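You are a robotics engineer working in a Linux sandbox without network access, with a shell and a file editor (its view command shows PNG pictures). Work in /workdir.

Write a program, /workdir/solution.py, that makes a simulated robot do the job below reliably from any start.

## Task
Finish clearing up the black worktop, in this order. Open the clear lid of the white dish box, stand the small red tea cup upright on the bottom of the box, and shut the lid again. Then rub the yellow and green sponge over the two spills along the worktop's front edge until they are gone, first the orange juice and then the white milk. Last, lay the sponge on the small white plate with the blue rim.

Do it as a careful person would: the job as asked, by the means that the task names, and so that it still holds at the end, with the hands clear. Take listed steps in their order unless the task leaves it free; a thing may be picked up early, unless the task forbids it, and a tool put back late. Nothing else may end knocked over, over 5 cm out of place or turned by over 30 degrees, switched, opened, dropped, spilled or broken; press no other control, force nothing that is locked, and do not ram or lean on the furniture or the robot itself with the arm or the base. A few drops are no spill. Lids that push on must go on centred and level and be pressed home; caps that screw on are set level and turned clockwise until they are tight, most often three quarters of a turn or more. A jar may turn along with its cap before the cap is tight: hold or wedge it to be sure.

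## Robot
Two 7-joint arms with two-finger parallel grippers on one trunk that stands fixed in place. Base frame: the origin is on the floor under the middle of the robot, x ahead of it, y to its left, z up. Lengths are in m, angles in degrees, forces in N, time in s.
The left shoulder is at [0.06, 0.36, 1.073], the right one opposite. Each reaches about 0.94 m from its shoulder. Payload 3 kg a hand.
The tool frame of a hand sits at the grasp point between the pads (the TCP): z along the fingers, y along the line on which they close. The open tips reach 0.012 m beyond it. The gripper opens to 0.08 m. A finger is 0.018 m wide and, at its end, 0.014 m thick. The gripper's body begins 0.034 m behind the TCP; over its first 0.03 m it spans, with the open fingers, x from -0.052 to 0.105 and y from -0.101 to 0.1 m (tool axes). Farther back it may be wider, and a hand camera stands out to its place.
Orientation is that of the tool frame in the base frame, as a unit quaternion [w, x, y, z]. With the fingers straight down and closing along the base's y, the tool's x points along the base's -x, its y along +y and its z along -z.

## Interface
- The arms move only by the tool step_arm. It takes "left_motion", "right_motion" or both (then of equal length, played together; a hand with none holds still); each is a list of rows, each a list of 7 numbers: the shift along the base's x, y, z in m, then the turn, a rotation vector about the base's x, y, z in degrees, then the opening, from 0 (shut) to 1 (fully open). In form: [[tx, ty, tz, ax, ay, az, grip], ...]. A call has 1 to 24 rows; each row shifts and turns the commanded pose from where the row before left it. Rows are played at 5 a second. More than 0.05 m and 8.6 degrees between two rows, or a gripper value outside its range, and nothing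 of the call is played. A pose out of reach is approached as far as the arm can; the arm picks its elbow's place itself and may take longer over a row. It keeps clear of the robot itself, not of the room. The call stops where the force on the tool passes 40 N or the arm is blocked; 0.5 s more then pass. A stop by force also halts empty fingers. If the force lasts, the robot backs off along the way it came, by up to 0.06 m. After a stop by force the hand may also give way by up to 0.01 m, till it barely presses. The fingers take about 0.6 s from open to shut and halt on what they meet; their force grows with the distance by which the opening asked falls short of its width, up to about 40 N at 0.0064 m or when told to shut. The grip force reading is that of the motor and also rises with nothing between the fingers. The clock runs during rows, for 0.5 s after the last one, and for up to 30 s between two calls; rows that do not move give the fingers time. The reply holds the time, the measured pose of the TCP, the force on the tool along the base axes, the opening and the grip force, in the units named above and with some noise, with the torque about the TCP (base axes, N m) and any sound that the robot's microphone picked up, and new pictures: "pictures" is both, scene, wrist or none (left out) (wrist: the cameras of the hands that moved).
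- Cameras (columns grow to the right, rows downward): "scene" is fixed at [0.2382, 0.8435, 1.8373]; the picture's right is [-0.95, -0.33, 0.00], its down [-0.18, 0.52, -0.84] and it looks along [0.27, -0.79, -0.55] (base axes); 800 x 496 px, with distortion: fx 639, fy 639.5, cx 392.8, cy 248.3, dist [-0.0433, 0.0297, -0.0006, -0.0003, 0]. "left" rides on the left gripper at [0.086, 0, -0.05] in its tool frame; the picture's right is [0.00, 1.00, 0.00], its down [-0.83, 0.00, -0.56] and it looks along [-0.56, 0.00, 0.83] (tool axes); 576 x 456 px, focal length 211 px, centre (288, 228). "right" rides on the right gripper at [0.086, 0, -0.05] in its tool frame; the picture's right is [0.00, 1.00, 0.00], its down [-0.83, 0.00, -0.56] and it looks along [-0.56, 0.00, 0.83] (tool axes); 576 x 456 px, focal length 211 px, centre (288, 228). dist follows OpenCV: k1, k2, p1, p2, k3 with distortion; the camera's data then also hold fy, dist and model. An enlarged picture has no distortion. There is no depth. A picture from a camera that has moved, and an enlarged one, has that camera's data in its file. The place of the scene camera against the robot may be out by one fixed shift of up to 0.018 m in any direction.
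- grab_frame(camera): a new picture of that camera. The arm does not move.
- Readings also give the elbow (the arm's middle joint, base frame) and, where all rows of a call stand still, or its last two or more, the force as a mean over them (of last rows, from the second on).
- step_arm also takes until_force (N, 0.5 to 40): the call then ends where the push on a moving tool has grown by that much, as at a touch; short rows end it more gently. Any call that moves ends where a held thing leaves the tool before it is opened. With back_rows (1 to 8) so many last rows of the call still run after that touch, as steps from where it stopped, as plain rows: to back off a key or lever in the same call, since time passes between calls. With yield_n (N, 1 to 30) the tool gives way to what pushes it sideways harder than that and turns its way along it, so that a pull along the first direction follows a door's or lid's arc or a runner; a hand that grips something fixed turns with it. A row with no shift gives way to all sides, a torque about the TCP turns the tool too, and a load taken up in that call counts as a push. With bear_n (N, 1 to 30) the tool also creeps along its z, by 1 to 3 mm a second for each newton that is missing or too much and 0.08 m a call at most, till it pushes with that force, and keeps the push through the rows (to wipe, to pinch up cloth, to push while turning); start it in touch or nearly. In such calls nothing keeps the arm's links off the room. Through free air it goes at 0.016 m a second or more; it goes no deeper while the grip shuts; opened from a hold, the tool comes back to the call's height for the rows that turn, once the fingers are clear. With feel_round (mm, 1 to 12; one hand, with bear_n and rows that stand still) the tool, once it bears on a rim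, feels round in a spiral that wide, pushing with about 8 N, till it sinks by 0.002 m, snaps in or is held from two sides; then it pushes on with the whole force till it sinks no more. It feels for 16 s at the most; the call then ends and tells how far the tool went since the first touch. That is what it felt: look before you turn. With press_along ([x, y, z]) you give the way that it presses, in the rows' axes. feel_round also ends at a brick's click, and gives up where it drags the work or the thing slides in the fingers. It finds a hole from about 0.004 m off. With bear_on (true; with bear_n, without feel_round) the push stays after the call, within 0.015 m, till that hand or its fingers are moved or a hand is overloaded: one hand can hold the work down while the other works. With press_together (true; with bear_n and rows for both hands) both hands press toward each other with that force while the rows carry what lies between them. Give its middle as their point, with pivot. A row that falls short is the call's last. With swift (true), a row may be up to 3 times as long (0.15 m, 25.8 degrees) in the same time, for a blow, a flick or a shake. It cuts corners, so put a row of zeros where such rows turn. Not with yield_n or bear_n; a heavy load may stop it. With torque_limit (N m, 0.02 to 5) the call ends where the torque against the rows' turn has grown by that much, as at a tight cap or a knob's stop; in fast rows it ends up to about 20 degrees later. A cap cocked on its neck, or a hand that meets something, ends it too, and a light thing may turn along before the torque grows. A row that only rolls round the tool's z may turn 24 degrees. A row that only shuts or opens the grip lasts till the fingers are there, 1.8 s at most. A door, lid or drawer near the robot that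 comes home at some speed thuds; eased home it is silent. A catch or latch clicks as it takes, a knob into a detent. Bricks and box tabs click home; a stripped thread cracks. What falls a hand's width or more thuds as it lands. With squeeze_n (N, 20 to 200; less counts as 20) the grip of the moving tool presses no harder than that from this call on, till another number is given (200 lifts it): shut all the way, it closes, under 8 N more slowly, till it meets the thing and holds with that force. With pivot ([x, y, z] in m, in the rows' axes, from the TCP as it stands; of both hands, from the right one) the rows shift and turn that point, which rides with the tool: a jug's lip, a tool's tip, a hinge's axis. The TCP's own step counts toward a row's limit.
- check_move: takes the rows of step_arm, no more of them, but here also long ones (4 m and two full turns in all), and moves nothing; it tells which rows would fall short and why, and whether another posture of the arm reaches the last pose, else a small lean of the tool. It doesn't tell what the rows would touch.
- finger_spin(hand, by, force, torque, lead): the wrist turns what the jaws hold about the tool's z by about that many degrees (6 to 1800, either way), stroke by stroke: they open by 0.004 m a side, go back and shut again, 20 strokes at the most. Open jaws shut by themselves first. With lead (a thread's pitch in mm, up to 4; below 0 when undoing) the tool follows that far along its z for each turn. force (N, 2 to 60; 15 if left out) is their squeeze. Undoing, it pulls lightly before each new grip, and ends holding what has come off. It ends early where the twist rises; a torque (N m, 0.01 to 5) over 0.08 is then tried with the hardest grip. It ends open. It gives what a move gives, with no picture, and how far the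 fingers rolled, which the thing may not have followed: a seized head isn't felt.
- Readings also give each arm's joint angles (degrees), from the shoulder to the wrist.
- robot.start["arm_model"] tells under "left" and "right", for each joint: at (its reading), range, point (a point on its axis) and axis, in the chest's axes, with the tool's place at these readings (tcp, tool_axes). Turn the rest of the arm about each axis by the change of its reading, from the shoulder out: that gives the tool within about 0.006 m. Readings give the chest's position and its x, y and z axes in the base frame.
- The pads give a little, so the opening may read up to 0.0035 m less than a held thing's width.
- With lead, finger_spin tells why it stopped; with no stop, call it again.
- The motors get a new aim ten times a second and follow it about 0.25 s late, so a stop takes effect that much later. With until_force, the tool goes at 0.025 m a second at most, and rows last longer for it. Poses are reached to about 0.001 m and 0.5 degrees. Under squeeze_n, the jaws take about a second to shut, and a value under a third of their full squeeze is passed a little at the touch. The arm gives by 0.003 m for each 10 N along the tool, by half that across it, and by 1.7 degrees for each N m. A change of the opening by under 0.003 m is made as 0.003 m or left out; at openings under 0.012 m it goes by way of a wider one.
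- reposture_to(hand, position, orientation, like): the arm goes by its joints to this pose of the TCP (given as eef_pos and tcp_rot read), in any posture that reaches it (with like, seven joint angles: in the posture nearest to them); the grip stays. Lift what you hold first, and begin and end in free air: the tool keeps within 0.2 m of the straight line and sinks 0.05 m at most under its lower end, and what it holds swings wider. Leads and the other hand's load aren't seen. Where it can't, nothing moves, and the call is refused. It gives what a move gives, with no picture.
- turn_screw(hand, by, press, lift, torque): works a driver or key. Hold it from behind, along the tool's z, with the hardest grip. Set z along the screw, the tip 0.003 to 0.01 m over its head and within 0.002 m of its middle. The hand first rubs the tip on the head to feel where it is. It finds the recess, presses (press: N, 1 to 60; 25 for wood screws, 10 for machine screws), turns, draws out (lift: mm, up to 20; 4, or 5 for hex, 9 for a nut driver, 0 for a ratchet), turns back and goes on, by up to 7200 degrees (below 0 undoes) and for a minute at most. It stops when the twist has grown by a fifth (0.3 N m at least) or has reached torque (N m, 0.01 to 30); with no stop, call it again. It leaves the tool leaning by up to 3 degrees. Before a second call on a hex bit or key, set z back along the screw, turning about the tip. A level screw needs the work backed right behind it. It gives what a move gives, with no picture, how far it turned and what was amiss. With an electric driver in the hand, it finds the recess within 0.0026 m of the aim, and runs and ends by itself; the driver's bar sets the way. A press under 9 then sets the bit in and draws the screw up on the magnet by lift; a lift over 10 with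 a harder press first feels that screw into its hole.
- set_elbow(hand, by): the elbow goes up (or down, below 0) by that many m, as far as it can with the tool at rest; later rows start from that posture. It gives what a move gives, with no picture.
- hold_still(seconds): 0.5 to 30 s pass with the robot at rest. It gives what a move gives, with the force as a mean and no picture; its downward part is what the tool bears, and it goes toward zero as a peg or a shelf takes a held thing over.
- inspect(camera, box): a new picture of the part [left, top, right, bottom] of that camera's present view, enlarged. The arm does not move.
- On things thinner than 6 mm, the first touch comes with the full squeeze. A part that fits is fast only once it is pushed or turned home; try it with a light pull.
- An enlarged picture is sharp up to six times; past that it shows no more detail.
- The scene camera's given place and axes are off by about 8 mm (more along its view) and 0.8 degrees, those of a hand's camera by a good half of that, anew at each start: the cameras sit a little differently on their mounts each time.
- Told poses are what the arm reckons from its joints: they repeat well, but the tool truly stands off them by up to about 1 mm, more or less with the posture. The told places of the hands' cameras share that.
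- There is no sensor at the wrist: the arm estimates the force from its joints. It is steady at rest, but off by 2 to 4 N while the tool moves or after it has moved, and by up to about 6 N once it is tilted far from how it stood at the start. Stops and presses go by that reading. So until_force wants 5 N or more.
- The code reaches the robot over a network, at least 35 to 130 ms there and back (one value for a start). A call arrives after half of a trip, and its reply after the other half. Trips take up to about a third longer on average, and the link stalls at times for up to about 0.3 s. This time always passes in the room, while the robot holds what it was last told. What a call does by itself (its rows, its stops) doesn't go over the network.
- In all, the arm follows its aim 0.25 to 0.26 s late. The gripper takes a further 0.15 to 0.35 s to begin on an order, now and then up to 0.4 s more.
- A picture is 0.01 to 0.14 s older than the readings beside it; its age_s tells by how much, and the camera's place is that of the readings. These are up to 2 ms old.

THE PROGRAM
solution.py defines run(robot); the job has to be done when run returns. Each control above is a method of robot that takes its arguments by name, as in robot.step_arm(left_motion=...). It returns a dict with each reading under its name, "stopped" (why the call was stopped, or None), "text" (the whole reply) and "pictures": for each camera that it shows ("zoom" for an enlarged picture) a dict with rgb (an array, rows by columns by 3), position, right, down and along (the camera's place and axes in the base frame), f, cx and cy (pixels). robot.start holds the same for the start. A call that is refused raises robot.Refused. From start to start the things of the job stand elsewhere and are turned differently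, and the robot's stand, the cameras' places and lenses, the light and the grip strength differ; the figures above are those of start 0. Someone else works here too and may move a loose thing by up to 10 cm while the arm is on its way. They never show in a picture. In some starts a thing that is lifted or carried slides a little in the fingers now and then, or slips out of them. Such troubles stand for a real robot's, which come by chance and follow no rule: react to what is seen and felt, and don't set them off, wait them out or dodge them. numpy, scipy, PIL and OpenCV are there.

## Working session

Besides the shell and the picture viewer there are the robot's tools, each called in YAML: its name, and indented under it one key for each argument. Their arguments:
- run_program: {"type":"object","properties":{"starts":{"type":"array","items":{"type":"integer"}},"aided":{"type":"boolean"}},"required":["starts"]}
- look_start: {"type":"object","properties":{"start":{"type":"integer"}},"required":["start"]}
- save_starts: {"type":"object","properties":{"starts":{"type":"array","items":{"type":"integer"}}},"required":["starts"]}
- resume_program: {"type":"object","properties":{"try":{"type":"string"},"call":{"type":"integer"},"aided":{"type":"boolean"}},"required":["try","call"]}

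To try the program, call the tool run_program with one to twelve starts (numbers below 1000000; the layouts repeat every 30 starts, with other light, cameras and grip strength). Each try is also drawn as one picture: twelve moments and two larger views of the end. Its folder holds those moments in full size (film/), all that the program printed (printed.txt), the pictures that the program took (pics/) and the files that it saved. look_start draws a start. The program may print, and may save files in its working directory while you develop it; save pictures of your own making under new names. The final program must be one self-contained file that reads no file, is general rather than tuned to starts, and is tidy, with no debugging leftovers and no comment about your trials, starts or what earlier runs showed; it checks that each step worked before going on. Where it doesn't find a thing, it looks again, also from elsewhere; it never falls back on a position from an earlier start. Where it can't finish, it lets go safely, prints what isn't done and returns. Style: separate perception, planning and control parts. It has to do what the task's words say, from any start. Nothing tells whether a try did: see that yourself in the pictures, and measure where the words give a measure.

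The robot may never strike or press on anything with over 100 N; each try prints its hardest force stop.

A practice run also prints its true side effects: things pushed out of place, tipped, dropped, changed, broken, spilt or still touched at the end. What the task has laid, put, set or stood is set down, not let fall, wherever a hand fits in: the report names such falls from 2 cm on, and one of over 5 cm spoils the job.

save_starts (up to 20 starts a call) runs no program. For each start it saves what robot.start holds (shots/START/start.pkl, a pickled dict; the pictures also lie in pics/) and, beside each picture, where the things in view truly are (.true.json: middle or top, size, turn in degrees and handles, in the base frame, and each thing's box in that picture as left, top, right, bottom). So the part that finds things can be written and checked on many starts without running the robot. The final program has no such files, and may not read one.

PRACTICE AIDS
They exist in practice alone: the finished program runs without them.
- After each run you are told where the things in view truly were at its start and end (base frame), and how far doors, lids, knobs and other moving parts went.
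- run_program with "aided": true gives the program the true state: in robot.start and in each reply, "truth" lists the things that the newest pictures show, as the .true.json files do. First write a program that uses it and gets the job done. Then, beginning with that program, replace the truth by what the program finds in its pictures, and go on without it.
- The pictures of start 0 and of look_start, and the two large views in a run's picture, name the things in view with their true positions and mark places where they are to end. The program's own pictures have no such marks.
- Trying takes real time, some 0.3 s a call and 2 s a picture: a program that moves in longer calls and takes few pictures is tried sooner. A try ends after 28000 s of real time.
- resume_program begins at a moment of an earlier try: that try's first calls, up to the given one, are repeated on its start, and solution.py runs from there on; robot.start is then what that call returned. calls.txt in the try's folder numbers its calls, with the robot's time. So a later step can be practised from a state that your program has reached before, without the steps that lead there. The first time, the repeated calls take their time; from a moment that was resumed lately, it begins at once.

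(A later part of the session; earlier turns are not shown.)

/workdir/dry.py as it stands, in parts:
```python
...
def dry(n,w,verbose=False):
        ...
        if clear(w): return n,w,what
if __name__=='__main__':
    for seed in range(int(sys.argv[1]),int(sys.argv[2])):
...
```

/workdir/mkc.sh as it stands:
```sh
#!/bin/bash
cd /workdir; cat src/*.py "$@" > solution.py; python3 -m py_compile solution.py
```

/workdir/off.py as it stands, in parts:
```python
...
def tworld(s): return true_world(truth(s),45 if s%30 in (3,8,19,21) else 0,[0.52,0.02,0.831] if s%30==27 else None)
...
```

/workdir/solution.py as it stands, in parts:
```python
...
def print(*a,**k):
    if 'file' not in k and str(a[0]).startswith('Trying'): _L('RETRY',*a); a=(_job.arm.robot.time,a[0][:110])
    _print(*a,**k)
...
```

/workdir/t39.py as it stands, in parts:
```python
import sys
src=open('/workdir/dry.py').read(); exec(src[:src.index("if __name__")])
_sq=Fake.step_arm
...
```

```bash
cd /workdir; mv src src_040; cp -r src_036 src; ./mkc.sh && echo built; diff good_035.py solution.py; grep -nE "open\(|pickle|truth|Spy|import " solution.py; cat > t44.py <<'EOF'
src=open('/workdir/dry.py').read(); exec(src[:src.index("if __name__")])
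for n in map(int,sys.argv[1:]): print(n,dry(n,tworld(n))[:150],flush=True)
EOF
(OMP_NUM_THREADS=1 timeout 45 python3 t44.py 21 & OMP_NUM_THREADS=1 timeout 45 python3 t44.py 0; wait) 2>&1 | tail -5
```

```text
built
1248a1249
>     """Poses over the plate and down on it. Where the arm has to fold far, the sponge may come down a little tilted."""
1250,1252c1251,1253
<     for yaw in np.arange(-75, 76, 15):
<         down = at_height(plate.origin, PLATE_FLOOR + SPONGE_GRIP), hand_axes(facing + yaw, pitch)
<         options.append(Option([withdrawn(raised(down, 0.05), 0.03), raised(down, 0.03), down], abs(yaw) / 60, yaw))
---
>     for yaw, less in itertools.product(np.arange(-75, 76, 15), (0, 4, 8, 12)):
>         down = at_height(plate.origin, PLATE_FLOOR + SPONGE_GRIP), hand_axes(facing + yaw, pitch - less)
>         options.append(Option([withdrawn(raised(down, 0.05), 0.03), raised(down, 0.03), down], abs(yaw) / 60 + less / 6))
1548a1550,1552
>                     if self.failures > 1:
>                         with contextlib.suppress(Failure):
>                             self.set_aside()
1893c1897
<             if len(wet) * STRIP_STEP ** 2 < (A_DROP if self.failures < 2 else FEW_DROPS):
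---
>             if len(wet) * STRIP_STEP ** 2 < (A_DROP if rubs < 3 and self.failures < 2 else FEW_DROPS):
6:import contextlib
7:import itertools
8:from dataclasses import dataclass, field, replace
10:import cv2
11:import numpy as np
12:from scipy import ndimage, optimize
13:from scipy.spatial.transform import Rotation
0 ok sim 248 cpu 20 []  []
21 ok sim 235 cpu 20 []  []
```

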